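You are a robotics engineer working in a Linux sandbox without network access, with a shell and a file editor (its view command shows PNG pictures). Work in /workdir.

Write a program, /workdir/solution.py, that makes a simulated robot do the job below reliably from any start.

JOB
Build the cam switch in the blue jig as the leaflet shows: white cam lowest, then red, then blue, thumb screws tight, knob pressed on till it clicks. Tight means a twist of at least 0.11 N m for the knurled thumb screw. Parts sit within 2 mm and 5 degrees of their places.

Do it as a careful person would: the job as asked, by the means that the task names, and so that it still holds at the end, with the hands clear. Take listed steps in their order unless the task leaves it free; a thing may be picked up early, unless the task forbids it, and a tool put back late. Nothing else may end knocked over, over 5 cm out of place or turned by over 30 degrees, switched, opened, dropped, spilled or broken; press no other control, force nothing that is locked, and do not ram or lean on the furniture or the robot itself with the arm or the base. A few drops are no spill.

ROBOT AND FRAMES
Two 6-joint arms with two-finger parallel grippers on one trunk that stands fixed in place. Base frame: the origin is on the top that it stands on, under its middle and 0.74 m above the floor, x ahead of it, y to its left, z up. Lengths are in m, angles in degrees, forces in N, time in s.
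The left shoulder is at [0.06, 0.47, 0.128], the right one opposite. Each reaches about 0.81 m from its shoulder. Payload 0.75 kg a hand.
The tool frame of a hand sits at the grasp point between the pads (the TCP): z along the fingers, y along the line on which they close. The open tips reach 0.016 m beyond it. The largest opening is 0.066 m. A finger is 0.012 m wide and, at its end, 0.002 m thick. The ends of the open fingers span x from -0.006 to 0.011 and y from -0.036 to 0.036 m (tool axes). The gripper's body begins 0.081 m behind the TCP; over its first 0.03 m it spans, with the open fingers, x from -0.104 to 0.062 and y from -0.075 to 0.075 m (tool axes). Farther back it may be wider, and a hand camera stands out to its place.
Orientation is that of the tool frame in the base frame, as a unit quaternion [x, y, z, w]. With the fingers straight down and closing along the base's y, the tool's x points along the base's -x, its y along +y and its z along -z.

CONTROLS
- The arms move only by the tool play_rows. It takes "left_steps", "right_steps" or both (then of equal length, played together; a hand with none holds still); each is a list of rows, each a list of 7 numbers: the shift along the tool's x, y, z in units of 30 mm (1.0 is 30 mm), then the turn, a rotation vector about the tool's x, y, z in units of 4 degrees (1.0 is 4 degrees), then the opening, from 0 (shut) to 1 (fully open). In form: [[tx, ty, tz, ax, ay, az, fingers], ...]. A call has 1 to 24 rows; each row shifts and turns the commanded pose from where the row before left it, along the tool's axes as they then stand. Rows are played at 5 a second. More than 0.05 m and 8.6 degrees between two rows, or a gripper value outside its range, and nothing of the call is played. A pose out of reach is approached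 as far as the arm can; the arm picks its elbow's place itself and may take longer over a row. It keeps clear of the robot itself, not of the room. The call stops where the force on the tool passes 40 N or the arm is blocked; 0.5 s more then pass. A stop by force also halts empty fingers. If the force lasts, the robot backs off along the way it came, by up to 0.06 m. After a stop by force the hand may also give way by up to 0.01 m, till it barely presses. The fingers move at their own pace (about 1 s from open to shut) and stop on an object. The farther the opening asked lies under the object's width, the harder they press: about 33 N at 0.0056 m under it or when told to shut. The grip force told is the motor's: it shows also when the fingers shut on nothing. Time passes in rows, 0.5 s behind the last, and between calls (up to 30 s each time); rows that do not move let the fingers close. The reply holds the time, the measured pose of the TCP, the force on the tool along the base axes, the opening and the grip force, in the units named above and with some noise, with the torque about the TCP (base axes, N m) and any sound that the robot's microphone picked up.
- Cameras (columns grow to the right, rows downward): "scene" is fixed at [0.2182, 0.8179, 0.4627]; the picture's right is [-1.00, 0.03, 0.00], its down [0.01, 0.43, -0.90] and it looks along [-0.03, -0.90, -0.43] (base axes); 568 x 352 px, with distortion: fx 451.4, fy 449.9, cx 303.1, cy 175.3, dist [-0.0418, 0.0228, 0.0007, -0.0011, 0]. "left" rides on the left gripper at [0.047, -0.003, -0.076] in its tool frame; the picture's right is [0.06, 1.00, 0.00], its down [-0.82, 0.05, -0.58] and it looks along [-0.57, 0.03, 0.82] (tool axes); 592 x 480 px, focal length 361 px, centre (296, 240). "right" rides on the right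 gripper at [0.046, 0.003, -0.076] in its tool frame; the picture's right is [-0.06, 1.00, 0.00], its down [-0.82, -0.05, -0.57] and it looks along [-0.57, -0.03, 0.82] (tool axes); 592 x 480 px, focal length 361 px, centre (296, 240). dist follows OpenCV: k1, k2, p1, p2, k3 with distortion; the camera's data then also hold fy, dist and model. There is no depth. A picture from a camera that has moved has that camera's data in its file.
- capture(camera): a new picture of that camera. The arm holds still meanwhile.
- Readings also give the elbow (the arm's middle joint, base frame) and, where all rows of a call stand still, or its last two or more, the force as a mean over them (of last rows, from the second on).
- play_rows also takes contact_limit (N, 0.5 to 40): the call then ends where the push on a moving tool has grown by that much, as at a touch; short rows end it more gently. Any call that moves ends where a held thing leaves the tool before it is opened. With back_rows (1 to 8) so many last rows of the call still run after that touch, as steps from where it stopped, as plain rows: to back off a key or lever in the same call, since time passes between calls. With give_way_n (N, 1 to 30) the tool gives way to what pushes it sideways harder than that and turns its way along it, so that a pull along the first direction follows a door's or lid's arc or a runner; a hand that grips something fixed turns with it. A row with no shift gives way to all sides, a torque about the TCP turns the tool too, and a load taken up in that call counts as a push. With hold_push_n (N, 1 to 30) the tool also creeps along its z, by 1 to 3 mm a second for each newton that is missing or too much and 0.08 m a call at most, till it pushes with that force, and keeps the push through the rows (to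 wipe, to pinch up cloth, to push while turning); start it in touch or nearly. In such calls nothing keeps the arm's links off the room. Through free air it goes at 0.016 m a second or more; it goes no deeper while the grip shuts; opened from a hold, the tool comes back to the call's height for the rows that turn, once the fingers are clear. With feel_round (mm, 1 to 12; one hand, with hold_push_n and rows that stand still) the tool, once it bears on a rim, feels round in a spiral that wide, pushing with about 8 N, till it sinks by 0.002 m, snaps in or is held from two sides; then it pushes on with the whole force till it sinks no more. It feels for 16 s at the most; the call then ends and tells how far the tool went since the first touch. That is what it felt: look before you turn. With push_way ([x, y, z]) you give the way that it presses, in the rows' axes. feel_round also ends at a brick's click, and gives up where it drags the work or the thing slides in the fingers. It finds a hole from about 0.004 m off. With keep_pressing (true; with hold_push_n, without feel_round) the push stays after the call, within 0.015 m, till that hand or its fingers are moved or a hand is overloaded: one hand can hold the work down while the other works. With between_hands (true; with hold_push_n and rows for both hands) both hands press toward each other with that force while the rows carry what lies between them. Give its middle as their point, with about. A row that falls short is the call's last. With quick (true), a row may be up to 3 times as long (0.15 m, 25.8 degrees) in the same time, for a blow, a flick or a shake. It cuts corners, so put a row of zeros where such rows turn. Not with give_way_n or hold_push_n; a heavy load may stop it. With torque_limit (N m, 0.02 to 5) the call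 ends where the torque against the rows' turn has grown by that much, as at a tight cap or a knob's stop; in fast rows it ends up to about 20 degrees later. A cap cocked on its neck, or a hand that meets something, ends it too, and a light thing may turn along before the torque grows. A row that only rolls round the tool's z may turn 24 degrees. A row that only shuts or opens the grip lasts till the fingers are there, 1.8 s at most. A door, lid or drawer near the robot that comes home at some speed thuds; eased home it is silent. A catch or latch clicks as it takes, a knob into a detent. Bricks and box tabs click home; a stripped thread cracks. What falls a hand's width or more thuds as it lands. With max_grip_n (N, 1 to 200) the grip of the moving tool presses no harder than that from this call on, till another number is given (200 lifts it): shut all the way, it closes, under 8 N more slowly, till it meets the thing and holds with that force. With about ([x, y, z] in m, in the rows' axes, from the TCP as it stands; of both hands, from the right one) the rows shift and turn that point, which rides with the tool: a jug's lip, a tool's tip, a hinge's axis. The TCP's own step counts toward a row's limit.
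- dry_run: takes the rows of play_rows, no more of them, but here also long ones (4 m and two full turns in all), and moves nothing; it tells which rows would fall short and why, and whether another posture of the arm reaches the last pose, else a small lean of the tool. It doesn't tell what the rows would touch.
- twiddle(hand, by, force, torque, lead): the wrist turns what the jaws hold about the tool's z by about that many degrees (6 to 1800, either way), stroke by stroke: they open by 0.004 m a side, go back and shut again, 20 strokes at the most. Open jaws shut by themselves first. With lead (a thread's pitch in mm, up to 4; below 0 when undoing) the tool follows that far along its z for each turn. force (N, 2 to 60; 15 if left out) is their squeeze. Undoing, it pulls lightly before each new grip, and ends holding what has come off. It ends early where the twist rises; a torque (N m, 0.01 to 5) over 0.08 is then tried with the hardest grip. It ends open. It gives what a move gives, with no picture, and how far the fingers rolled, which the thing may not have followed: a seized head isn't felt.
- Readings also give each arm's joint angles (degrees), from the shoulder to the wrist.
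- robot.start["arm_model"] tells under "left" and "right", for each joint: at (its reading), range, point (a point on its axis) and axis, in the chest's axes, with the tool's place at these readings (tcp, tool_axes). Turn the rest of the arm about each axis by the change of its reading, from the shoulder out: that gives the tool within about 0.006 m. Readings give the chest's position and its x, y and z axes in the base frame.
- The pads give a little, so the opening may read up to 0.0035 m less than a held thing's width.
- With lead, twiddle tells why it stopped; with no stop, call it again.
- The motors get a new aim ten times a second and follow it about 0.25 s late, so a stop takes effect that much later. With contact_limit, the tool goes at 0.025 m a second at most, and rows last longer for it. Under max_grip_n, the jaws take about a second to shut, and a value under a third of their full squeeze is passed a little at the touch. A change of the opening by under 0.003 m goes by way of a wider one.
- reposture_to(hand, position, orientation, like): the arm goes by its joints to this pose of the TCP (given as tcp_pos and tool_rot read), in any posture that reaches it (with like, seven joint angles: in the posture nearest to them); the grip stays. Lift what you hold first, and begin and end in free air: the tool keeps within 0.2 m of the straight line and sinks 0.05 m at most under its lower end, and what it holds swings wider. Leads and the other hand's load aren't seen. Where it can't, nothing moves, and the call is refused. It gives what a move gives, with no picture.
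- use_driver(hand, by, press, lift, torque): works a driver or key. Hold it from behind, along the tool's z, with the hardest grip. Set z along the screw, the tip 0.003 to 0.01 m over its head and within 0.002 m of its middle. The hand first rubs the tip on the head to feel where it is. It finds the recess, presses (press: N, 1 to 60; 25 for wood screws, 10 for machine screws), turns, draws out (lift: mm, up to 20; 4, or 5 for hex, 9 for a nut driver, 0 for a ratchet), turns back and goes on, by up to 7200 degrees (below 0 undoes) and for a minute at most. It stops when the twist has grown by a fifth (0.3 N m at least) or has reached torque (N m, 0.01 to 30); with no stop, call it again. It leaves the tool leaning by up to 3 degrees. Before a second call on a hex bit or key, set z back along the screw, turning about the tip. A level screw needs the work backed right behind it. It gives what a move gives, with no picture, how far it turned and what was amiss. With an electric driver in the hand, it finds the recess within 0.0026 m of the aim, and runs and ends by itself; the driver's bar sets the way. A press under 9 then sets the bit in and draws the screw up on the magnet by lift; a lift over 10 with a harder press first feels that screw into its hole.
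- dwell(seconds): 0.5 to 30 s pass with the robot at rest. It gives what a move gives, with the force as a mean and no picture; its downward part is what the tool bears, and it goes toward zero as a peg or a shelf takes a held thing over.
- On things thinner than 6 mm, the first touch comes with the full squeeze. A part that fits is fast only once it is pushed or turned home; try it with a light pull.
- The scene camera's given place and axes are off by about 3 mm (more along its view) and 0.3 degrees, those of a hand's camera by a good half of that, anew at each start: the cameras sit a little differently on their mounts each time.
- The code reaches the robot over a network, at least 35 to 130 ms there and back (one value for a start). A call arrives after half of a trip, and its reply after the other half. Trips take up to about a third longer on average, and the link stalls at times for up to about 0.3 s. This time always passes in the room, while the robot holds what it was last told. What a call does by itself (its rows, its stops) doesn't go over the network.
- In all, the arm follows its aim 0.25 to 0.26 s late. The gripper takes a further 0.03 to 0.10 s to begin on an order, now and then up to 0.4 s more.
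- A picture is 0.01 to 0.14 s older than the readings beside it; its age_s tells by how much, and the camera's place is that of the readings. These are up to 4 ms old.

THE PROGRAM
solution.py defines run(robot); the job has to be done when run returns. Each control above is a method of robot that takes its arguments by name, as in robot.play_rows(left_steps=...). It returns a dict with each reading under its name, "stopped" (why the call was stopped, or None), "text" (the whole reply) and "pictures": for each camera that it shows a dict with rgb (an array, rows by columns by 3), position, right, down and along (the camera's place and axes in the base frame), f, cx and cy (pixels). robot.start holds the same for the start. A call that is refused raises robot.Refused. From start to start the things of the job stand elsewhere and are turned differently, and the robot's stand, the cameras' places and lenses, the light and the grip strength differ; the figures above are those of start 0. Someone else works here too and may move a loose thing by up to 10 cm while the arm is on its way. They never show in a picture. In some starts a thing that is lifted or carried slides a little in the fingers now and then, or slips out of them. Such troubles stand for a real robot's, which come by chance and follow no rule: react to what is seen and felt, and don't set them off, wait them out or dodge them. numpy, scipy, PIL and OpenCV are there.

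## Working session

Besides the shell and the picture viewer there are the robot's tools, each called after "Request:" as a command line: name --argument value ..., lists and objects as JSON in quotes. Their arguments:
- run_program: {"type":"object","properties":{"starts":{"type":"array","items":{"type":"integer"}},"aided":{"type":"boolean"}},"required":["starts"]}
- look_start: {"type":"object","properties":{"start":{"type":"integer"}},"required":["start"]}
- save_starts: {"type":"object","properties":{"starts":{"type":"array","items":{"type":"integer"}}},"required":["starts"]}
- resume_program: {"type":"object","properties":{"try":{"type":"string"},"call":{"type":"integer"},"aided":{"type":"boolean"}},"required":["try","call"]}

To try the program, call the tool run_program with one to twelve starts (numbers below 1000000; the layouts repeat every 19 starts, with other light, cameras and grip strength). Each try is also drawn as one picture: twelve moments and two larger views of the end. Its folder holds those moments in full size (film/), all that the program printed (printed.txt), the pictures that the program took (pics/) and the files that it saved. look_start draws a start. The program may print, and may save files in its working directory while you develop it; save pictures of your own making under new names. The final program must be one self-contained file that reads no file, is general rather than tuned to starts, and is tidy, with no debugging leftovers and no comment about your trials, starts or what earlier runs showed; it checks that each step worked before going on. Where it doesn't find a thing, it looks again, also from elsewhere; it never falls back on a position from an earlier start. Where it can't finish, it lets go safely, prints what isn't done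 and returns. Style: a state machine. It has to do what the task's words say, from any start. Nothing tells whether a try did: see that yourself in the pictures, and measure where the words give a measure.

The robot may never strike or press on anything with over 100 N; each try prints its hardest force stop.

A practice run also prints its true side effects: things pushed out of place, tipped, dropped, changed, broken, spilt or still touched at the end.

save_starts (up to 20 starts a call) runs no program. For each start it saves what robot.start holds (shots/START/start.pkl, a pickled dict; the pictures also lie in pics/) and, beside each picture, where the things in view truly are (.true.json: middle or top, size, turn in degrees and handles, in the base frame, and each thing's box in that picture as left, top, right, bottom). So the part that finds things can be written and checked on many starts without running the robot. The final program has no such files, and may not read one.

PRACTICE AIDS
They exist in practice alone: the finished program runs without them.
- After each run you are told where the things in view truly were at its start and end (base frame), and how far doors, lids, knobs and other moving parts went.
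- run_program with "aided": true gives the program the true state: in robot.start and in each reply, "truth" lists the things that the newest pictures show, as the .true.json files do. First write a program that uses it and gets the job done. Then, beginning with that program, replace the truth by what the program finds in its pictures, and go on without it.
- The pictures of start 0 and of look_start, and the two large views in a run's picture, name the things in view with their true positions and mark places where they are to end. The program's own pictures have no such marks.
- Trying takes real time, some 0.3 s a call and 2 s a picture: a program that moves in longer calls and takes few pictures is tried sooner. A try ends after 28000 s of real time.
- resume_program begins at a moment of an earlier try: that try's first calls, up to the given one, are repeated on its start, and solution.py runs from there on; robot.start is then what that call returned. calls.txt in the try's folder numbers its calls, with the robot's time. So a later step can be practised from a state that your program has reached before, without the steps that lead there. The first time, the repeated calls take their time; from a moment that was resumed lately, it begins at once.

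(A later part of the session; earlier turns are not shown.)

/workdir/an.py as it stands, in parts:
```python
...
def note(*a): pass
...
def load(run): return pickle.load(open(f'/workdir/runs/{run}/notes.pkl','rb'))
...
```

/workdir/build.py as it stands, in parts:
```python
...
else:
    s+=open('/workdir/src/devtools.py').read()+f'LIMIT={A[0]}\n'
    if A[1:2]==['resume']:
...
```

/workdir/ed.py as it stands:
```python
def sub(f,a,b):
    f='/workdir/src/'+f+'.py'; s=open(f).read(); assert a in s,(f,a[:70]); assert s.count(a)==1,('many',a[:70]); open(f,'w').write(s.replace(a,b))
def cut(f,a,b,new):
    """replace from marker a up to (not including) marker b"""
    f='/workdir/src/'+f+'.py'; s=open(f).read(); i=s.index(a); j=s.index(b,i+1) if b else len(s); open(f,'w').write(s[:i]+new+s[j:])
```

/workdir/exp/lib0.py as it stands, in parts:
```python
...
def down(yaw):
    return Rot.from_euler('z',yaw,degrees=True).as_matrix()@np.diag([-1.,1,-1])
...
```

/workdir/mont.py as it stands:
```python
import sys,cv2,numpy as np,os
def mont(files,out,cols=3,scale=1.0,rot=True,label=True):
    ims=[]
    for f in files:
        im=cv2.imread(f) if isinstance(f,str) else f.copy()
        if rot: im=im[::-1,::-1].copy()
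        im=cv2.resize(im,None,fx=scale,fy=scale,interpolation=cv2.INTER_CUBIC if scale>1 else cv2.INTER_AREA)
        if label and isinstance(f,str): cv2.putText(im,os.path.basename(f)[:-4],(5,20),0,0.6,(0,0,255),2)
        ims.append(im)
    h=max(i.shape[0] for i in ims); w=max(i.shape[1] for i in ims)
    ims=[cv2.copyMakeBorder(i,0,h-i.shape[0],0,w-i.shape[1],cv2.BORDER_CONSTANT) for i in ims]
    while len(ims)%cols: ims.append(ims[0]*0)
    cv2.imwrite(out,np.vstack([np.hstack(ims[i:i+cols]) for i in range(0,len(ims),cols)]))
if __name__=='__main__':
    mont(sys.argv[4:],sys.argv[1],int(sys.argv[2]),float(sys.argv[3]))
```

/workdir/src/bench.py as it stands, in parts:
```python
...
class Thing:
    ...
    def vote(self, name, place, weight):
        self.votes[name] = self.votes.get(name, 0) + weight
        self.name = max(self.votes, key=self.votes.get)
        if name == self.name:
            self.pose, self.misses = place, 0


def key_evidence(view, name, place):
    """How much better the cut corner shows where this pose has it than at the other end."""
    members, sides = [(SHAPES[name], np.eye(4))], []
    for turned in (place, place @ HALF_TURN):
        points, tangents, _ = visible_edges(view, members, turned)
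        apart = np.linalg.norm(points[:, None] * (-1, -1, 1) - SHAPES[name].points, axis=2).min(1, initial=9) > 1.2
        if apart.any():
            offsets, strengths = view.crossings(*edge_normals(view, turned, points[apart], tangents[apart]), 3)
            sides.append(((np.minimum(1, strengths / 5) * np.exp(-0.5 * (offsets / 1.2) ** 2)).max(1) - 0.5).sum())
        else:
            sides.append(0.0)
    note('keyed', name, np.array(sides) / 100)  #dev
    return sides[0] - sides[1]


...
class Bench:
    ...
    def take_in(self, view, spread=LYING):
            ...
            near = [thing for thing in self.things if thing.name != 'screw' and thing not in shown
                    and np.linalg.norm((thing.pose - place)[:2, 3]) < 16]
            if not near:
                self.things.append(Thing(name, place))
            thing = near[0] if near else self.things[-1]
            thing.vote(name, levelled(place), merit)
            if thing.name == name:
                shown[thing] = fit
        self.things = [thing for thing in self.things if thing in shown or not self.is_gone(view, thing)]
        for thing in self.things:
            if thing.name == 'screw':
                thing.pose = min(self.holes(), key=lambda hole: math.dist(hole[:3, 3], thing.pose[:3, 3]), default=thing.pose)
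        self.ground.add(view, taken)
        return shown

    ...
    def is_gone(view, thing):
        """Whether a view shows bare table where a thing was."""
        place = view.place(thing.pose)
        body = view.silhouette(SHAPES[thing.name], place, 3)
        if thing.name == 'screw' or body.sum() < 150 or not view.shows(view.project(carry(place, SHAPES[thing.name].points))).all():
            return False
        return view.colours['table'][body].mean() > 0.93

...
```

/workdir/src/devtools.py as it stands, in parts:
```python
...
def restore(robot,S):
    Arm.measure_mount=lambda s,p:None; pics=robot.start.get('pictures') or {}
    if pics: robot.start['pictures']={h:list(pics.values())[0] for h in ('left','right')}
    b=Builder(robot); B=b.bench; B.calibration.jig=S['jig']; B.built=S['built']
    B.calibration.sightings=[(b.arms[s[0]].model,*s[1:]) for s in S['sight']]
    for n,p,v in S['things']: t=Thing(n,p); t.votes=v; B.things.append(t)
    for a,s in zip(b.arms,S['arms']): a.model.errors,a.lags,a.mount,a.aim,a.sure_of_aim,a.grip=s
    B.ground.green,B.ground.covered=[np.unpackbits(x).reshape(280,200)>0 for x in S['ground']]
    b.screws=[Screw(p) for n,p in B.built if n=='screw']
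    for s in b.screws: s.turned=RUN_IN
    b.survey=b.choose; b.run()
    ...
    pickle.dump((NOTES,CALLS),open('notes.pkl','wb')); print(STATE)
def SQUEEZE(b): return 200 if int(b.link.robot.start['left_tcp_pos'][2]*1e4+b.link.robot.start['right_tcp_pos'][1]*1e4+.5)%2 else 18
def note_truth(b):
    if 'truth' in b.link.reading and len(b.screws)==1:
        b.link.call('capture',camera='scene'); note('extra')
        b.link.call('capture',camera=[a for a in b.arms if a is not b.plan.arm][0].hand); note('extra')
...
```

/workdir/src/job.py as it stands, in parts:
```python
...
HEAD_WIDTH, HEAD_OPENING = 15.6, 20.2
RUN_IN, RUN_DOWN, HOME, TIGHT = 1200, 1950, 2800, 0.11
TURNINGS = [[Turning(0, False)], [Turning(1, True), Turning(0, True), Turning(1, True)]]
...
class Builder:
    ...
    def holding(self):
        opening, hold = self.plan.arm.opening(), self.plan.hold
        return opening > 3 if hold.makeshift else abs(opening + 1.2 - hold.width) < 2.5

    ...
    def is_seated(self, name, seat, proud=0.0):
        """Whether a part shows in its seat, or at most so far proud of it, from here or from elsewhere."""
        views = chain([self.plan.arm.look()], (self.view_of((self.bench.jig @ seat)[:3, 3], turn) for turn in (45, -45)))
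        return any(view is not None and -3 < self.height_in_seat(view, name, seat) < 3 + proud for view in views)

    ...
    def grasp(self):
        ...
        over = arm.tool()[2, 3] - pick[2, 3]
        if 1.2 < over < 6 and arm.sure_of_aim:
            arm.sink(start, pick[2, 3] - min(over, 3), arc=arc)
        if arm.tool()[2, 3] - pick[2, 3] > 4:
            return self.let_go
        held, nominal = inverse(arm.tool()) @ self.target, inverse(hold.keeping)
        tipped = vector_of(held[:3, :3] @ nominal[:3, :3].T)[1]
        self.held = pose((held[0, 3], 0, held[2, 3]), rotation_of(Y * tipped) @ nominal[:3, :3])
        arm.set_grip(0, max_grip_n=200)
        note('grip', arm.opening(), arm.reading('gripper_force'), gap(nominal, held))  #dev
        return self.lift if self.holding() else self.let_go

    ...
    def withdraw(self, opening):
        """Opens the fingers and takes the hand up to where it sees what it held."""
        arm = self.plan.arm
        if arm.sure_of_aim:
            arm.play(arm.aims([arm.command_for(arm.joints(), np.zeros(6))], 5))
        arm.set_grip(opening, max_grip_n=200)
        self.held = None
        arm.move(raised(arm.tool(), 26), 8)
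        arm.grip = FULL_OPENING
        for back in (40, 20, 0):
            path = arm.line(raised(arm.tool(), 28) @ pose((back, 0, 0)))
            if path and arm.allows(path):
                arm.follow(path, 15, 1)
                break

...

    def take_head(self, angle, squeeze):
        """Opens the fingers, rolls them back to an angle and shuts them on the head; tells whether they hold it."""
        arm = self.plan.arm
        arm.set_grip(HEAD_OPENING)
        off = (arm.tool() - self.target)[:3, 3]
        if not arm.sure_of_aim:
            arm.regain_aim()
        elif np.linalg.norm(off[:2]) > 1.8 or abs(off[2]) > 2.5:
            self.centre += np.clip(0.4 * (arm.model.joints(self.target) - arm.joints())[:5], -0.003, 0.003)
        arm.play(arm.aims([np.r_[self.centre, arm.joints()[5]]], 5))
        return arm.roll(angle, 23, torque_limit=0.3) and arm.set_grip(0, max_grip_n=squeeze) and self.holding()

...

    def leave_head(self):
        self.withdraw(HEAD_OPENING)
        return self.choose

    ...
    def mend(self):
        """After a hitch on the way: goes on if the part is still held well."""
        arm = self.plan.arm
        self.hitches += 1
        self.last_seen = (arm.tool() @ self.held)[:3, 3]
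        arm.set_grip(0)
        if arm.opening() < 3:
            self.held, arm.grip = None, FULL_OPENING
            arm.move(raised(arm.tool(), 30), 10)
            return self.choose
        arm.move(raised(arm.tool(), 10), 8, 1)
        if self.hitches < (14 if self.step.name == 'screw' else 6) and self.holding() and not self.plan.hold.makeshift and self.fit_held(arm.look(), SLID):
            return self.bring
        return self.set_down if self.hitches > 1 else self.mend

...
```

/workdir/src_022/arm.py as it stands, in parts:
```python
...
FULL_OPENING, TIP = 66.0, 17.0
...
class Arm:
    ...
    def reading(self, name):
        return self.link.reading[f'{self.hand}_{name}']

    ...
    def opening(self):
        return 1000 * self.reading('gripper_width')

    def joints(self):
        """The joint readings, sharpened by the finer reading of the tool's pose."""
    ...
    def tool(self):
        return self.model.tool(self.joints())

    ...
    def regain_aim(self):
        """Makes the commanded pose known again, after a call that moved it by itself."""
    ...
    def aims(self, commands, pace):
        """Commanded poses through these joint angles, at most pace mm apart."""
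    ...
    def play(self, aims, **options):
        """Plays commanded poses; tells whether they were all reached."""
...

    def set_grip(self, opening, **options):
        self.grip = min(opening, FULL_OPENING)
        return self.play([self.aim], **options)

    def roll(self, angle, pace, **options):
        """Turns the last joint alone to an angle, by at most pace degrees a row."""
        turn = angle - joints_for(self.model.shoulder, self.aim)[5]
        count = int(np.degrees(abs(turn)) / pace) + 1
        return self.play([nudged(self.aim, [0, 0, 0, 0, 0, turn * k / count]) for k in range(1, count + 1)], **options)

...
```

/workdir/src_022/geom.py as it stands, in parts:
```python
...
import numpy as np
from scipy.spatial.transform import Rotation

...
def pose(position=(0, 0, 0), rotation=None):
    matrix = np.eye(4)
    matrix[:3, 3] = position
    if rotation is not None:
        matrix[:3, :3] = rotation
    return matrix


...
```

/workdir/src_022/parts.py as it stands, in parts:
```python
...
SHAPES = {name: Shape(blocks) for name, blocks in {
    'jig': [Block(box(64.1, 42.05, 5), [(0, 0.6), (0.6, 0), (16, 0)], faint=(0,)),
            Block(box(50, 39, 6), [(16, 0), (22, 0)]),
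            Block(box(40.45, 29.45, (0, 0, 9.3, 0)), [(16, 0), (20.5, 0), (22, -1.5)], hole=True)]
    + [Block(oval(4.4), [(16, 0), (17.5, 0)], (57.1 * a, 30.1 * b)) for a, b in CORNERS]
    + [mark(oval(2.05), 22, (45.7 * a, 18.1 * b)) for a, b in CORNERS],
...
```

```bash
cd /workdir; export OMP_NUM_THREADS=1; cp -r src src_023; cat > _e.py <<'E'
from ed import *
sub('geom','from scipy.spatial.transform','from scipy.spatial import cKDTree\nfrom scipy.spatial.transform')
sub('bench',"apart = np.linalg.norm(points[:, None] * (-1, -1, 1) - SHAPES[name].points, axis=2).min(1, initial=9) > 1.2","apart = cKDTree(SHAPES[name].points).query(points * (-1, -1, 1))[0] > 1.2")
sub('bench',"""        self.things = [thing for thing in self.things if thing in shown or not self.is_gone(view, thing)]
""","""        self.things = [thing for thing in self.things if (thing in shown or not self.is_gone(view, thing))
                       and not any(other.ousts(thing, thing in shown) for other in self.things if other in shown or thing in shown)]
""")
sub('bench',"""            self.pose, self.misses = place, 0
""","""            self.pose, self.misses = place, 0

    def ousts(self, other, other_shown):
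        \"\"\"Two things cannot lie in one place: of one name the one seen last counts, else the one seen best.\"\"\"
        room = sum(SHAPES[thing.name].high[:2].min() for thing in (self, other)) - 4
        if other is self or 'screw' in (self.name, other.name) or math.dist(self.pose[:2, 3], other.pose[:2, 3]) > room:
            return False
        return not other_shown if other.name == self.name else self.votes[self.name] > other.votes[other.name]
""")
# tightening
sub('job','RUN_IN, RUN_DOWN, HOME, TIGHT = 1200, 1950, 2800, 0.11','RUN_DOWN, HOME, TIGHT = 2110, 2600, 0.11')
cut('job','    def take_head(','    def leave_head','''    def take_head(self, angle):
        """Opens the fingers, rolls them back to an angle and shuts them on the head; tells whether they hold it."""
        arm = self.plan.arm
        arm.set_grip(HEAD_OPENING)
        off = (arm.tool() - self.target)[:3, 3]
        if not arm.sure_of_aim:
            arm.regain_aim()
        elif np.linalg.norm(off[:2]) > 1.8 or abs(off[2]) > 2.5:
            self.centre += np.clip(0.4 * (arm.model.joints(self.target) - arm.joints())[:5], -0.003, 0.003)
        arm.play(arm.aims([np.r_[self.centre, arm.joints()[5]]], 5))
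        return arm.roll(angle, 23, torque_limit=0.3) and arm.set_grip(0) and self.holding()

    def stroke(self, length, pace, torque=0.3):
        """Takes the head and turns it by so many degrees at most; tells whether it resisted, or None if it was not held."""
        arm, screw = self.plan.arm, self.screws[self.turnings[0].screw]
        middle, half = np.mean(self.rolls), min(np.ptp(self.rolls), np.radians(length)) / 2
        if not self.take_head(middle - half):
            return None
        before = arm.joints()[5]
        arm.roll(middle + half, pace, torque_limit=torque)
        screw.turned += max(np.degrees(arm.joints()[5] - before), 20)
        note('stroke', arm.reading('gripper_force'), torque, np.degrees(arm.joints()[5] - before), (arm.tool() - self.target)[:3, 3], arm.opening(), arm.reading('wrist_torque')[2], (self.link.reading['stopped'] or '')[30:55], self.turnings[0].screw, screw.turned)  #dev
        return 'torque' in (self.link.reading['stopped'] or '')

    def run_down(self):
        """Turns the screw in with long strokes till its head is just clear of the plate, which one tight screw would tip."""
        turning = self.turnings[0]
        screw = self.screws[turning.screw]
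        while screw.turned < RUN_DOWN - 20:
            if self.stroke(RUN_DOWN - screw.turned, 18) is None:
                return self.leave_head
        if turning.tight:
            return self.tighten
        self.turnings.pop(0)
        self.attempts = 0
        return self.leave_head

    def tighten(self):
        """Turns the screw home in short strokes, till it is felt to resist and seen to be down."""
        screw = self.screws[self.turnings[0].screw]
        for _ in range(max(3, int((HOME - screw.turned) / 60))):
            if self.stroke(60, 10) is None:
                return self.leave_head
        felt = [self.stroke(55, 2.5, TIGHT) for _ in range(2)]
        if not all(felt) and not (any(felt) and self.stroke(55, 2.5, TIGHT)):
            if screw.turned < 2 * HOME:
                return self.tighten
            print('A thumb screw was turned far enough to be tight, but was not felt to resist.')
        self.stroke(30, 8, 0.5)
        self.withdraw(HEAD_OPENING)
        if self.is_seated('screw', screw.seat, 0.7):
            self.turnings.pop(0)
            self.attempts = 0
        return self.choose

''')
sub('job',"arm.set_grip(0, max_grip_n=200)","arm.set_grip(0)")
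sub('job',"arm.set_grip(opening, max_grip_n=200)","arm.set_grip(opening)")
sub('arm',"""    def set_grip(self, opening, **options):
        self.grip = min(opening, FULL_OPENING)
        return self.play([self.aim], **options)""","""    def set_grip(self, opening):
        self.grip = min(opening, FULL_OPENING)
        return self.play([self.aim])""")
sub('devtools',"s.turned=RUN_IN","s.turned=RUN_DOWN")
cut('devtools','def SQUEEZE','def note_truth','')
E
python _e.py; grep -n "max_grip_n" src/*.py; python - <<'E'
from an import *
N,C=load('023_start49'); print({str(c[2].get('heard')) for c in C if c[2]})
N,C=load('023_start38')
S=[n for n in N if n[3]=='stroke'][3]
for c in C[S[2]-6:S[2]]: print(c[0],{k:(len(v) if 'steps' in k else v) for k,v in c[1].items()},c[2]['time'],c[2]['left_gripper_width'],c[2]['left_gripper_force'])
E
```

```text
{'snap', 'None'}
play_rows {'left_steps': 13, 'torque_limit': 0.3} 902.7 0.0143 33.1
play_rows {'left_steps': 1} 903.7 0.0205 0.0
play_rows {'left_steps': 1} 904.5 0.0205 0.0
play_rows {'left_steps': 10, 'torque_limit': 0.3} 907.1 0.0205 0.0
play_rows {'left_steps': 1, 'max_grip_n': 200} 908.1 0.0142 32.9
play_rows {'left_steps': 13, 'torque_limit': 0.3} 911.4 0.0142 32.7
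```

```bash
cd /workdir && ls && wc -l src/*.py
```

```text
_a.py
_b.py
_c.py
_e.py
_p.py
_r.py
an.py
build.py
crop.py
dev.py
ed.py
exp
keep_022.py
keep_023.py
mont.py
odd.py
pics
plot.py
pmodels.py
refit.py
runs
shapefit.py
shots
sk.py
solution.py
src
src_022
src_023
st.py
start0
tools.py
v
   250 src/arm.py
   192 src/bench.py
    56 src/devtools.py
   165 src/find.py
   184 src/geom.py
   700 src/job.py
    39 src/kin.py
    74 src/model.py
    96 src/parts.py
   194 src/room.py
   165 src/track.py
  2115 total
```

```bash
cd /workdir && cat src/job.py
```

```text
# ---------------------------------------------------------------- the job

Plan = namedtuple('Plan', 'cost arm thing hold opening seat')
Turning = namedtuple('Turning', 'screw tight')
SURVEY = [(25, 290, 25), (55, 370, 0), (85, 290, 0), (100, 170, 0), (55, 200, 10)]
SPOTS = [np.array([x, y, 0.0]) for x in (10, 150, 290) for y in (-330, -210, -90, 90, 210, 330)]
HEAD_WIDTH, HEAD_OPENING = 15.6, 20.2
RUN_DOWN, HOME, TIGHT = 2110, 2600, 0.11
TURNINGS = [[Turning(0, False)], [Turning(1, True), Turning(0, True), Turning(1, True)]]
JUST_TAKEN = np.array([2, 0.4, 0.6, 0.01, 0.01, 0.02])
STEADY = np.array([1, 0.3, 0.25, 0.005, 0.005, 0.01])
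SLID = np.array([4, 0.4, 4, 0.012, 0.12, 0.02])


def raised(place, by):
    return pose((0, 0, by)) @ place


def hovering(pick):
    """From where the hand looks at what it is about to take."""
    return raised(pick, 17) @ pose((0, 0, -28))


def lookout(arm, angle, reach, turn):
    """From where a hand looks over the table, so many degrees inward and mm away from its shoulder."""
    heading = -arm.side * np.radians(angle)
    position = arm.model.shoulder * (1, 1, 0) + (reach * np.cos(heading), reach * np.sin(heading), 190)
    return nudged(hanging(position, heading - arm.side * np.radians(turn)), [0, 0, 0, 0, 0.21, 0])


def crowding(room):
    """The cost of having only so many mm of room."""
    return 0.0 if room > 10 else 0.5 * (10 - room) + 4 * max(0, 4 - room) + 15 * max(0, 2 - room)


def strain(arm, tool):
    """The cost of a posture: an arm stretched, a wrist turned far, or the hand close to the mast."""
    joints = arm.model.joints(tool)
    if joints is None:
        return np.inf
    told, roll = links(arm.model.shoulder, joints - arm.lags.mean(0))[0], np.degrees(abs(joints[5]))
    room = clearance(np.array([carry(place, OPEN_HAND) for place in (tool, told)]), BODY).min()
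    stretch = max(0.0, 60 - np.degrees(joints[2])) / 3
    return stretch + max(0.0, roll - 45) / 15 + max(0.0, roll - 150) + crowding(room - 2) if room > -2 else np.inf


class Screw:
    """A thumb screw in its hole, and by how many degrees the fingers have turned it."""

    def __init__(self, seat):
        self.seat, self.turned = seat, 0.0


class Builder:
    """The state machine: each state does one thing, checks it and returns the next state."""

    def __init__(self, robot):
        self.link = Link(robot)
        self.arms = [Arm(self.link, hand) for hand in ('left', 'right')]
        self.bench = Bench([arm.model for arm in self.arms])
        self.views, self.failed, self.screws, self.turnings = [], [], [], []
        self.plan = self.held = self.target = self.seat = self.centre = self.rolls = None
        self.last_seen = np.array([150.0, 0.0, 0.0])
        self.attempts = self.hitches = 0
        self.sought = False

    def run(self):
        state = self.survey
        while state is not None:
            note_state(self, state)  #dev
            try:
                state = state()
            except self.link.robot.Refused:
                note('refused', traceback.format_exc()[-300:])  #dev
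                state = self.after_refusal(state)

    def after_refusal(self, state):
        self.attempts += 1
        for arm in self.arms:
            arm.sure_of_aim = False
        if state in (self.give_up, self.finish):
            return None
        return self.give_up if self.attempts > 12 or not self.bench.things else self.choose if self.held is None else self.mend

    @property
    def step(self):
        return STEPS[len(self.bench.built)]

    # -- getting about

    def way(self, arm, goal, onward=()):
        """A route to a pose, and through others after it, that the robot would follow; or None."""
        if not arm.sure_of_aim:
            arm.regain_aim()
        points = hand_points(max(arm.opening(), arm.grip))
        if self.held is not None and arm is self.plan.arm:
            points = np.vstack([points, carry(self.held, SHAPES[self.step.name].points[::5])])
        beyond = [arm.model.joints(place) for place in onward]
        if any(joints is None for joints in beyond):
            return None
        tried = routes(arm, goal, points, self.bench.obstacles(), self.bench.ground)
        return next((path for path in tried if arm.allows(path + beyond)), None)

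    def travel(self, arm, goal):
        path = self.way(arm, goal)
        return path is not None and arm.follow(path, 40, 1)

    def park(self, arm):
        goal = hanging((290, 450 * arm.side, 200), 0)
        for rise in (np.clip(175 - arm.tool()[2, 3], 5, 50), 30):
            if np.linalg.norm((arm.tool() - goal)[:3, 3]) > 40:
                arm.move(raised(arm.tool(), rise), 20)
                self.travel(arm, goal)

    def make_way(self, arm):
        for other in self.arms:
            if other is not arm:
                self.park(other)

    def visit(self, arm, point, back=45, height=150, turn=0):
        """Takes a hand to where its camera has a point in view; tells whether it got there."""
        toward = point - arm.model.shoulder
        heading = np.arctan2(toward[1], toward[0]) + np.radians(turn)
        return self.travel(arm, hanging((point[0], point[1], height), heading) @ pose((back, 0, 0)))

    def view_of(self, point, turn=0):
        """A view of a point from the nearer hand that gets there, or None."""
        for arm in sorted(self.arms, key=lambda arm: np.linalg.norm(point - arm.model.shoulder)):
            self.make_way(arm)
            if any(self.visit(arm, point, back, 140 + point[2] / 2, turn) for back in (45, 80, 115)):
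                return arm.look()
        return None

    # -- planning

    def room_at(self, pick, thing, opening):
        return clearance(carry(pick, hand_points(round(opening))), self.bench.obstacles(thing, pick))

    def plans_with(self, cost, arm, thing, hold):
        """Plans that take a thing in this way, one for each way round that it fits its seat."""
        step, pick = self.step, thing.pose @ hold.taking
        cost += strain(arm, pick)
        if cost > 300 or any(arm.model.joints(place) is None for place in (hovering(pick), raised(pick, 65))):
            return
        openings = [min(hold.span + spare, FULL_OPENING) for spare in (12, 7)]
        rooms = [crowding(self.room_at(pick, thing, opening)) + 3 * k for k, opening in enumerate(openings)]
        opening = openings[int(np.argmin(rooms))]
        cost += min(rooms) + min(30, self.bench.ground.intrusion(carry(pick, OPEN_HAND)) / 2)
        cost += 25 * sum(np.abs(gap(pick, other) / (15, 15, 15, 0.2, 0.2, 0.2)).max() < 1 for other in self.failed)
        if min(rooms) > 100:
            return
        if hold.makeshift:
            yield Plan(cost, arm, thing, hold, opening, None)
            return
        for extra, seat in self.seats(arm, hold.keeping, hold.width):
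            yield Plan(cost + extra, arm, thing, hold, opening, seat)

    def seats(self, arm, keeping, width):
        """The ways round that the part fits its seat and the arm gets it there, each with its cost."""
        step = self.step
        standing = [obstacle for name, place in self.bench.built if name == 'screw'
                    for obstacle in obstacles_of(name, self.bench.jig @ place)]
        for turn in {'foot': (0,), 'screw': range(0, 360, 30)}.get(step.name, (0, 180)):
            seat = upright(step.seat, np.radians(turn))
            put = self.bench.jig @ seat @ keeping
            cost = strain(arm, put) + strain(arm, raised(put, step.mouth + 26))
            cost += crowding(clearance(carry(put, hand_points(width + 8)), standing))
            if cost < 200:
                yield cost, seat

    def plans(self, things):
        """Ways to take one of these things, the cheapest first; those by the mast or the growing stack go early."""
        options, waiting = [], []
        for arm, thing in product(self.arms, things):
            reach, from_jig, from_mast = (np.linalg.norm(thing.pose[:2, 3] - point[:2])
                                          for point in (arm.model.shoulder, self.bench.jig[:3, 3], 0 * Z))
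            cost = reach / 40 + min(from_jig, 130) / 4 + 2.5 * np.clip(from_mast - 95, 0, 25)
            options += [(cost + hold.cost, arm, thing, hold) for hold in holds_for(self.step.name)]
        for option in sorted(options, key=lambda option: option[0]):
            while waiting and waiting[0].cost < option[0] + 5:
                yield waiting.pop(0)
            waiting = sorted(waiting + list(self.plans_with(*option)), key=lambda plan: plan.cost)
        yield from waiting

    def first_feasible(self, plans):
        """The cheapest plan that the robot would follow; each pose is asked about only once."""
        answers = {}

        def reachable(arm, *poses):
            key = (arm.hand, poses[-1].round(2).tobytes())
            if key not in answers:
                self.make_way(arm)
                answers[key] = self.way(arm, poses[0], poses[1:]) is not None
            return answers[key]

        for plan in plans:
            pick = plan.thing.pose @ plan.hold.taking
            if len(answers) > 100:
                break
            if reachable(plan.arm, hovering(pick), raised(pick, 17), pick):
                put = None if plan.hold.makeshift else self.bench.jig @ plan.seat @ plan.hold.keeping
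                if put is None or reachable(plan.arm, raised(put, self.step.mouth + 25), put):
                    return plan
        return None

    def free_places(self, arm):
        """Poses of the tool that stand the held part on bare table, the handiest first."""
        obstacles, found = self.bench.obstacles() + BODY, []
        points = np.vstack([OPEN_HAND, carry(self.held, SHAPES[self.step.name].points[::5])])
        for x, y, turn in product(range(60, 340, 35), range(-330, 340, 35), np.radians(range(0, 360, 60))):
            tool = upright((x, y, 0), turn) @ inverse(self.held)
            if self.bench.ground.is_bare(np.array([x, y])) and math.hypot(x, y) > 130 and arm.model.joints(tool) is not None:
                placed = carry(tool, points)
                cost = np.linalg.norm((tool - arm.tool())[:2, 3]) / 15 + strain(arm, tool) + self.bench.ground.intrusion(placed)
                found.append((cost + 2 * max(0.0, 25 - clearance(placed, obstacles)), tool))
        return [tool for _, tool in sorted(found, key=lambda entry: entry[0])[:25]]

    # -- seeing

    def fit_held(self, view, spread=STEADY):
        """Brings the held part's pose in the hand up to date; tells whether it was seen."""
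        members, guess = [(SHAPES[self.step.name], np.eye(4))], inverse(view.mount) @ self.held
        axes = np.kron(np.eye(2), self.held[:3, :3])
        tight, loose = (axes.T @ np.diag(1 / np.square(sizes)) @ axes for sizes in (spread, SLID))
        fit = best_of(fit_edges(view, members, guess, tight, (), (5, 3, 2), start)
                      for start in (guess, slide(view, members, guess, 8)[1]))
        moved = np.linalg.norm(gap(guess, fit.place)[:3]) > (0.5 if spread is STEADY else 2.5)
        if moved or fit.score < 0.6:
            tipped = [inverse(view.mount) @ pose((0, 0, 12 + down), rotation_of(Y * tip)) @ pose((0, 0, -12)) @ self.held
                      for down, tip in product((0, 3, 6), np.radians([0, 4, -4, 9, -9, 15, -15]))]
            other = best_of(fit_edges(view, members, guess, loose, (), (5, 3, 2), slide(view, members, start, 20)[1])
                            for start in tipped)
            note('doubt', fit.score, other.score, gap(self.held, view.mount @ other.place))  #dev
            fit = other if other.score > fit.score + 0.02 + 0.5 * np.linalg.norm(gap(fit.place, other.place)[3:]) else fit
        if self.step.name == 'screw':
            fit.place = tipped_screw(view, fit.place, guess, 1.3 if spread is STEADY else 0.3 * (spread is SLID))
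        note_fit(view, 'held', members, fit, (), gap(guess, fit.place))  #dev
        if fit.score > 0.5 and (spread is not STEADY or np.linalg.norm(gap(guess, fit.place)[:3]) > 0.5):
            self.held = view.mount @ fit.place
        return fit.score > 0.45

    def sight_seat(self):
        """Looks at the held part and the stack together; the seat's pose as this arm reckons it, or None."""
        view = self.plan.arm.look()
        if not self.holding() or not self.fit_held(view):
            return None
        blockers = [(SHAPES[self.step.name], inverse(view.mount) @ self.held)]
        stack = self.bench.find_stack(view, blockers)
        if stack.score < 0.35 and stack.count > 300:
            return None
        if stack.score < 0.42 or stack.count < 120:
            stack.place = view.place(self.bench.jig)
        if not self.bench.wanted('plate'):
            stack = self.bench.find_top(view, stack, blockers)
        seat = view.camera() @ stack.place @ self.plan.seat
        if self.step.name == 'screw':
            seat = seat @ upright((0, 0, 0), yaw_of(inverse(seat) @ self.plan.arm.tool() @ self.held))
        return seat

    def find_screw(self, view, thing):
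        """The fit of a screw that stands, perhaps leaning, in the holder."""
        holder = self.bench.named('holder')[0]
        stand = best_fit(view, 'holder', [view.place(holder.pose)], 8, LYING)
        guess = (stand.place if stand.score > 0.5 else view.place(holder.pose)) @ inverse(holder.pose) @ thing.pose
        fit = best_fit(view, 'screw head', [guess], 8, np.array([3, 3, 0.3, 1e-3, 1e-3, 1e-3]))
        note_fit(view, 'screw', [(SHAPES['screw head'], np.eye(4))], fit, (), gap(guess, fit.place))  #dev
        lean = np.cross(Z, gap(guess, fit.place)[:3]) / 73
        fit.place = fit.place @ pose((0, 0, 94), rotation_of(lean)) @ pose((0, 0, -94))
        return fit

    def holding(self):
        opening, hold = self.plan.arm.opening(), self.plan.hold
        return opening > 3 if hold.makeshift else abs(opening + 1.2 - hold.width) < 2.5

    def height_in_seat(self, view, name, seat):
        """How high over its seat a view shows a part; infinite if it does not show it there."""
        members, covering = [(SHAPES[name], np.eye(4))], [(SHAPES[name], view.place(self.bench.jig @ seat))]
        stack = self.bench.find_stack(view, covering)
        if stack.score < 0.42:
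            stack.place = view.place(self.bench.jig)
        base = (stack if self.bench.wanted('plate') else self.bench.find_top(view, stack, covering)).place
        guess, lean = base @ seat, 0.002 if name == 'screw' else 0.03
        if name == 'bridge':
            return 0.0 if shows_copper(view, guess) else np.inf
        blockers = [(shape, base @ place) for shape, place in self.bench.members() if np.any(place[:3, 3] != seat[:3, 3])]
        fit = best_of(fit_edges(view, members, guess, np.array([0.5, 0.5, 5, lean, lean, 0.08]), blockers, (5, 3, 2),
                                guess @ pose((0, 0, by))) for by in (0, 3, 6, 10, 14))
        note_fit(view, 'placed', members, fit, blockers, gap(guess, fit.place))  #dev
< truncated lines 290-398 >
...    hemmed = self.room_at(self.target @ self.plan.hold.taking, thing, self.plan.opening) < min(room - 2, 3)
        moved = np.linalg.norm(off[:2]) > 12 or abs(off[5]) > 0.15 or hemmed
        return self.choose if moved and thing.name != 'screw' else self.grasp

    def grasp(self):
        arm, hold, shape = self.plan.arm, self.plan.hold, SHAPES[self.step.name]
        clear = min(shape.high[2] + TIP - hold.taking[2, 3], 14) + 4
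        if self.room_at(self.target @ hold.taking, self.plan.thing, arm.grip) < 8:
            arm.set_grip(self.plan.opening)
        arm.grip = self.plan.opening
        leeway = max(1.2, 0.17 * (self.plan.opening - hold.span))
        straight = max(0.0, clear - 4 - leeway / (arm.slant(self.target @ hold.taking) + 1e-6))
        if not arm.poise(raised(self.target @ hold.taking, straight), np.eye(4), clear + 2 - straight):
            return self.let_go
        view = arm.look()
        if self.step.name == 'screw':
            fit = best_fit(view, 'screw head', [view.place(self.target)], 3, np.array([3, 3, 0.5, 1e-3, 1e-3, 1e-3]))
        else:
            fit = best_fit(view, self.step.name, [view.place(self.target)], 3, np.array([3, 3, 0.7, 0.006, 0.006, 0.05]))
        note_fit(view, 'near', [(shape, np.eye(4))], fit, (), gap(view.place(self.target), fit.place))  #dev
        if fit.score < 0.4:
            return self.let_go
        self.target = view.camera() @ fit.place
        pick = self.target @ hold.taking
        arm.settle(raised(pick, straight), over=clear - 3 - straight, within=1.1, turn=1.5, lean=1.2, tries=4)
        if not arm.settle(raised(pick, straight), within=2.2, turn=5, lean=3, tries=0):
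            return self.let_go
        start, arc = arm.joints(), arm.tool()[2, 3] - pick[2, 3] - (straight or -3)
        arm.sink(start, pick[2, 3], arc=arc, pace=6)
        over = arm.tool()[2, 3] - pick[2, 3]
        if 1.2 < over < 6 and arm.sure_of_aim:
            arm.sink(start, pick[2, 3] - min(over, 3), arc=arc)
        if arm.tool()[2, 3] - pick[2, 3] > 4:
            return self.let_go
        held, nominal = inverse(arm.tool()) @ self.target, inverse(hold.keeping)
        tipped = vector_of(held[:3, :3] @ nominal[:3, :3].T)[1]
        self.held = pose((held[0, 3], 0, held[2, 3]), rotation_of(Y * tipped) @ nominal[:3, :3])
        arm.set_grip(0)
        note('grip', arm.opening(), arm.reading('gripper_force'), gap(nominal, held))  #dev
        return self.lift if self.holding() else self.let_go

    def lift(self):
        arm = self.plan.arm
        self.bench.things.remove(self.plan.thing)
        height = 55 if self.step.name == 'screw' else 25
        arm.move(self.target @ pose((0, 0, height)) @ inverse(self.target) @ arm.tool(), 12, 1)
        if self.holding() and self.plan.hold.makeshift:
            return self.set_down
        return self.bring if self.holding() and self.fit_held(arm.look(), JUST_TAKEN) else self.mend

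    def let_go(self):
        """Leaves the part where it lies, to try another way."""
        arm = self.plan.arm
        self.failed.append(self.target @ self.plan.hold.taking)
        self.held = None
        arm.set_grip(self.plan.opening)
        arm.move(hovering(arm.tool()), 10)
        return self.choose

    # -- states: placing

    def bring(self):
        """Carries the part to its seat, the way round that suits how it now lies in the hand."""
        arm, keeping, seat = self.plan.arm, inverse(self.held), None
        for _, way_round in sorted(self.seats(arm, keeping, self.plan.hold.width), key=lambda entry: entry[0]):
            put = self.bench.jig @ way_round @ keeping
            path = self.way(arm, raised(put, self.step.mouth + 22), [put])
            if path is not None:
                self.plan = self.plan._replace(seat=way_round)
                seat = self.sight_seat() if arm.follow(path, 40, 1) else None
                break
        if seat is None or not arm.poise(raised(seat, self.step.mouth - 1), self.held, 10):
            return self.mend
        return self.align

    def align(self):
        """Looks and corrects till the part hangs over its seat; after misses it aims a little aside."""
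        arm = self.plan.arm
        aside = 0.9 * (self.hitches > 1) * np.array([np.cos(2.4 * self.hitches), np.sin(2.4 * self.hitches), 0])
        for _ in range(5):
            self.seat = self.sight_seat()
            if self.seat is None:
                return self.mend
            goal = raised(self.seat, self.step.mouth - 1) @ pose(aside)
            if arm.settle(goal, self.held, 2.5, 0.65, 0.8, 1.0, 0):
                break
            arm.settle(goal, self.held, 4)
        return self.insert if self.holding() and arm.settle(goal, self.held, 0, 2, 3, 3, 0) else self.mend

    def insert(self):
        """Lowers the part in small steps, and backs off if it stops short of its seat."""
        arm, step = self.plan.arm, self.step
        start, level = arm.joints(), self.seat[2, 3]
        lowest = carry(inverse(self.held), [(-3, 0, TIP), (9, 0, TIP)])[:, 2].min()
        floor = {'bridge': step.mouth - lowest, 'screw': 9, 'knob': 5}.get(step.name, 0)
        arc = (arm.tool() @ self.held)[2, 3] - level - step.mouth + 3
        depths = np.linspace(step.mouth - 3, floor - 2.5, int((step.mouth - floor) / 5) + 2)
        self.link.sounds = ''
        for depth in np.r_[depths[:-1][:3], depths[4:-1:2], depths[-1]]:
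            arm.sink(start, level + depth, self.held, arc)
            height = (arm.tool() @ self.held)[2, 3] - level
            if height > depth + 4.5 or not self.holding():
                break
        note('inserted', height, floor)  #dev
        if not self.holding():
            return self.mend
        if height < floor + 2.5:
            return self.press if step.name == 'knob' else self.release
        self.hitches += 1
        arm.move(raised(arm.tool(), step.mouth + 8 - height), 8)
        if self.hitches > 6 or not arm.poise(raised(self.seat, step.mouth - 1), self.held, 10):
            return self.mend
        if step.name == 'screw':
            self.fit_held(arm.look(), SLID)
        return self.align

    def press(self):
        """Presses the knob on till it clicks."""
        arm = self.plan.arm
        for force in (22, 28, 30):
            if 'snap' not in self.link.sounds and 'click' not in self.link.sounds:
                arm.play([arm.aim] * 12, hold_push_n=force)
                arm.aim, arm.sure_of_aim = arm.told_tool(), False
                note('press', self.link.sounds, (arm.tool() @ self.held)[2, 3])  #dev
        return self.release

    def withdraw(self, opening):
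        """Opens the fingers and takes the hand up to where it sees what it held."""
        arm = self.plan.arm
        if arm.sure_of_aim:
            arm.play(arm.aims([arm.command_for(arm.joints(), np.zeros(6))], 5))
        arm.set_grip(opening)
        self.held = None
        arm.move(raised(arm.tool(), 26), 8)
        arm.grip = FULL_OPENING
        for back in (40, 20, 0):
            path = arm.line(raised(arm.tool(), 28) @ pose((back, 0, 0)))
            if path and arm.allows(path):
                arm.follow(path, 15, 1)
                break

    def release(self):
        self.withdraw(self.plan.hold.width + (6 if self.step.name == 'screw' else 8))
        return self.check

    def check(self):
        """Counts the part as built if a picture shows it in its seat; a screw stands proud till it is turned."""
        name, seat = self.step.name, self.plan.seat
        self.last_seen = (self.bench.jig @ seat)[:3, 3]
        if self.is_seated(name, seat, 9 * (name == 'screw')):
            self.bench.built.append((name, seat))
            self.attempts, self.failed = 0, []
            if name == 'screw':
                self.screws.append(Screw(levelled(seat, seat[2, 3])))
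                self.turnings = list(TURNINGS[len(self.screws) - 1])
        return self.choose

    # -- states: tightening

    def reach_head(self):
        """Sets a hand's fingers, straight down, round the head of the screw that is to be turned."""
        seat, plans = self.screws[self.turnings[0].screw].seat, []
        for arm, heading in product(self.arms, np.radians(range(0, 360, 20))):
            hold = hanging((0, 0, 96 + TIP), heading)
            tool = self.bench.jig @ seat @ hold
            if all(arm.model.joints(raised(tool, by)) is not None for by in (0, 40)):
                cost = strain(arm, tool) - min(clearance(carry(tool, OPEN_HAND), BODY), 70) / 4 + 6 * (arm is not self.plan.arm)
                plans.append(Plan(cost, arm, None, Hold(0, HEAD_WIDTH, HEAD_WIDTH, hold, hold, False), HEAD_OPENING + 1.5, seat))
        for self.plan in sorted(plans, key=lambda plan: plan.cost):
            arm, tool = self.plan.arm, self.bench.jig @ seat @ self.plan.hold.taking
            self.make_way(arm)
            if self.way(arm, raised(tool, 36), [tool]) is not None and self.travel(arm, raised(tool, 36)):
                break
        else:
            return self.give_up
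        arm.grip = self.plan.opening
        arm.poise(tool, np.eye(4), 22)
        note_truth(self)  #dev
        view = arm.look()
        stack = self.bench.find_stack(view)
        tool = (view.camera() @ stack.place if stack.score > 0.42 else self.bench.jig) @ seat @ self.plan.hold.taking
        arm.settle(tool, over=15, within=0.7, turn=3, lean=1.2)
        start = arm.joints()
        for by in (10, 5, 1.5):
            arm.sink(start, tool[2, 3] + by, arc=25)
            if arm.tool()[2, 3] > tool[2, 3] + by + 4.5:
                return self.leave_head
        self.target = pose(tool[:3, 3], arm.tool()[:3, :3])
        self.centre, self.rolls = arm.command_for(arm.model.joints(self.target), np.zeros(6))[:5], arm.free_roll()
        return self.run_down

    def take_head(self, angle):
        """Opens the fingers, rolls them back to an angle and shuts them on the head; tells whether they hold it."""
        arm = self.plan.arm
        arm.set_grip(HEAD_OPENING)
        off = (arm.tool() - self.target)[:3, 3]
        if not arm.sure_of_aim:
            arm.regain_aim()
        elif np.linalg.norm(off[:2]) > 1.8 or abs(off[2]) > 2.5:
            self.centre += np.clip(0.4 * (arm.model.joints(self.target) - arm.joints())[:5], -0.003, 0.003)
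        arm.play(arm.aims([np.r_[self.centre, arm.joints()[5]]], 5))
        return arm.roll(angle, 23, torque_limit=0.3) and arm.set_grip(0) and self.holding()

    def stroke(self, length, pace, torque=0.3):
        """Takes the head and turns it by so many degrees at most; tells whether it resisted, or None if it was not held."""
        arm, screw = self.plan.arm, self.screws[self.turnings[0].screw]
        middle, half = np.mean(self.rolls), min(np.ptp(self.rolls), np.radians(length)) / 2
        if not self.take_head(middle - half):
            return None
        before = arm.joints()[5]
        arm.roll(middle + half, pace, torque_limit=torque)
        screw.turned += max(np.degrees(arm.joints()[5] - before), 20)
        note('stroke', arm.reading('gripper_force'), torque, np.degrees(arm.joints()[5] - before), (arm.tool() - self.target)[:3, 3], arm.opening(), arm.reading('wrist_torque')[2], (self.link.reading['stopped'] or '')[30:55], self.turnings[0].screw, screw.turned)  #dev
        return 'torque' in (self.link.reading['stopped'] or '')

    def run_down(self):
        """Turns the screw in with long strokes till its head is just clear of the plate, which one tight screw would tip."""
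        turning = self.turnings[0]
        screw = self.screws[turning.screw]
        while screw.turned < RUN_DOWN - 20:
            if self.stroke(RUN_DOWN - screw.turned, 18) is None:
                return self.leave_head
        if turning.tight:
            return self.tighten
        self.turnings.pop(0)
        self.attempts = 0
        return self.leave_head

    def tighten(self):
        """Turns the screw home in short strokes, till it is felt to resist and seen to be down."""
        screw = self.screws[self.turnings[0].screw]
        for _ in range(max(3, int((HOME - screw.turned) / 60))):
            if self.stroke(60, 10) is None:
                return self.leave_head
        felt = [self.stroke(55, 2.5, TIGHT) for _ in range(2)]
        if not all(felt) and not (any(felt) and self.stroke(55, 2.5, TIGHT)):
            if screw.turned < 2 * HOME:
                return self.tighten
            print('A thumb screw was turned far enough to be tight, but was not felt to resist.')
        self.stroke(30, 8, 0.5)
        self.withdraw(HEAD_OPENING)
        if self.is_seated('screw', screw.seat, 0.7):
            self.turnings.pop(0)
            self.attempts = 0
        return self.choose

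    def leave_head(self):
        self.withdraw(HEAD_OPENING)
        return self.choose

    # -- states: when something is amiss

    def mend(self):
        """After a hitch on the way: goes on if the part is still held well."""
        arm = self.plan.arm
        self.hitches += 1
        self.last_seen = (arm.tool() @ self.held)[:3, 3]
        arm.set_grip(0)
        if arm.opening() < 3:
            self.held, arm.grip = None, FULL_OPENING
            arm.move(raised(arm.tool(), 30), 10)
            return self.choose
        arm.move(raised(arm.tool(), 10), 8, 1)
        if self.hitches < (14 if self.step.name == 'screw' else 6) and self.holding() and not self.plan.hold.makeshift and self.fit_held(arm.look(), SLID):
            return self.bring
        return self.set_down if self.hitches > 1 else self.mend

    def put_on_table(self):
        """Stands the held part on a free spot; tells whether it did."""
        arm = self.plan.arm
        for tool in self.free_places(arm):
            if self.way(arm, raised(tool, 30), [tool]) is not None and self.travel(arm, raised(tool, 30)):
                start = arm.joints()
                for by in (14, 7, 2, -2):
                    arm.sink(start, tool[2, 3] + by, arc=0)
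                    if arm.tool()[2, 3] > tool[2, 3] + by + 3.5:
                        break
                self.last_seen = (tool @ self.held)[:3, 3]
                self.bench.expect(self.step.name, tool @ self.held)
                self.withdraw(arm.opening() + 12)
                return True
        return False

    def set_down(self):
        """Puts the part down, to take it anew."""
        self.failed.append(self.target @ self.plan.hold.taking)
        return self.choose if self.put_on_table() else self.give_up

    def give_up(self):
        undone = ['tightening the screws'] * bool(self.turnings) + [step.name for step in STEPS[len(self.bench.built):]]
        print('Not done:', ', '.join(undone))
        if self.held is not None and not self.put_on_table():
            self.withdraw(FULL_OPENING)
        return self.finish

    def finish(self):
        for arm in self.arms:
            self.park(arm)
        return None


def run(robot):
    Builder(robot).run()
```

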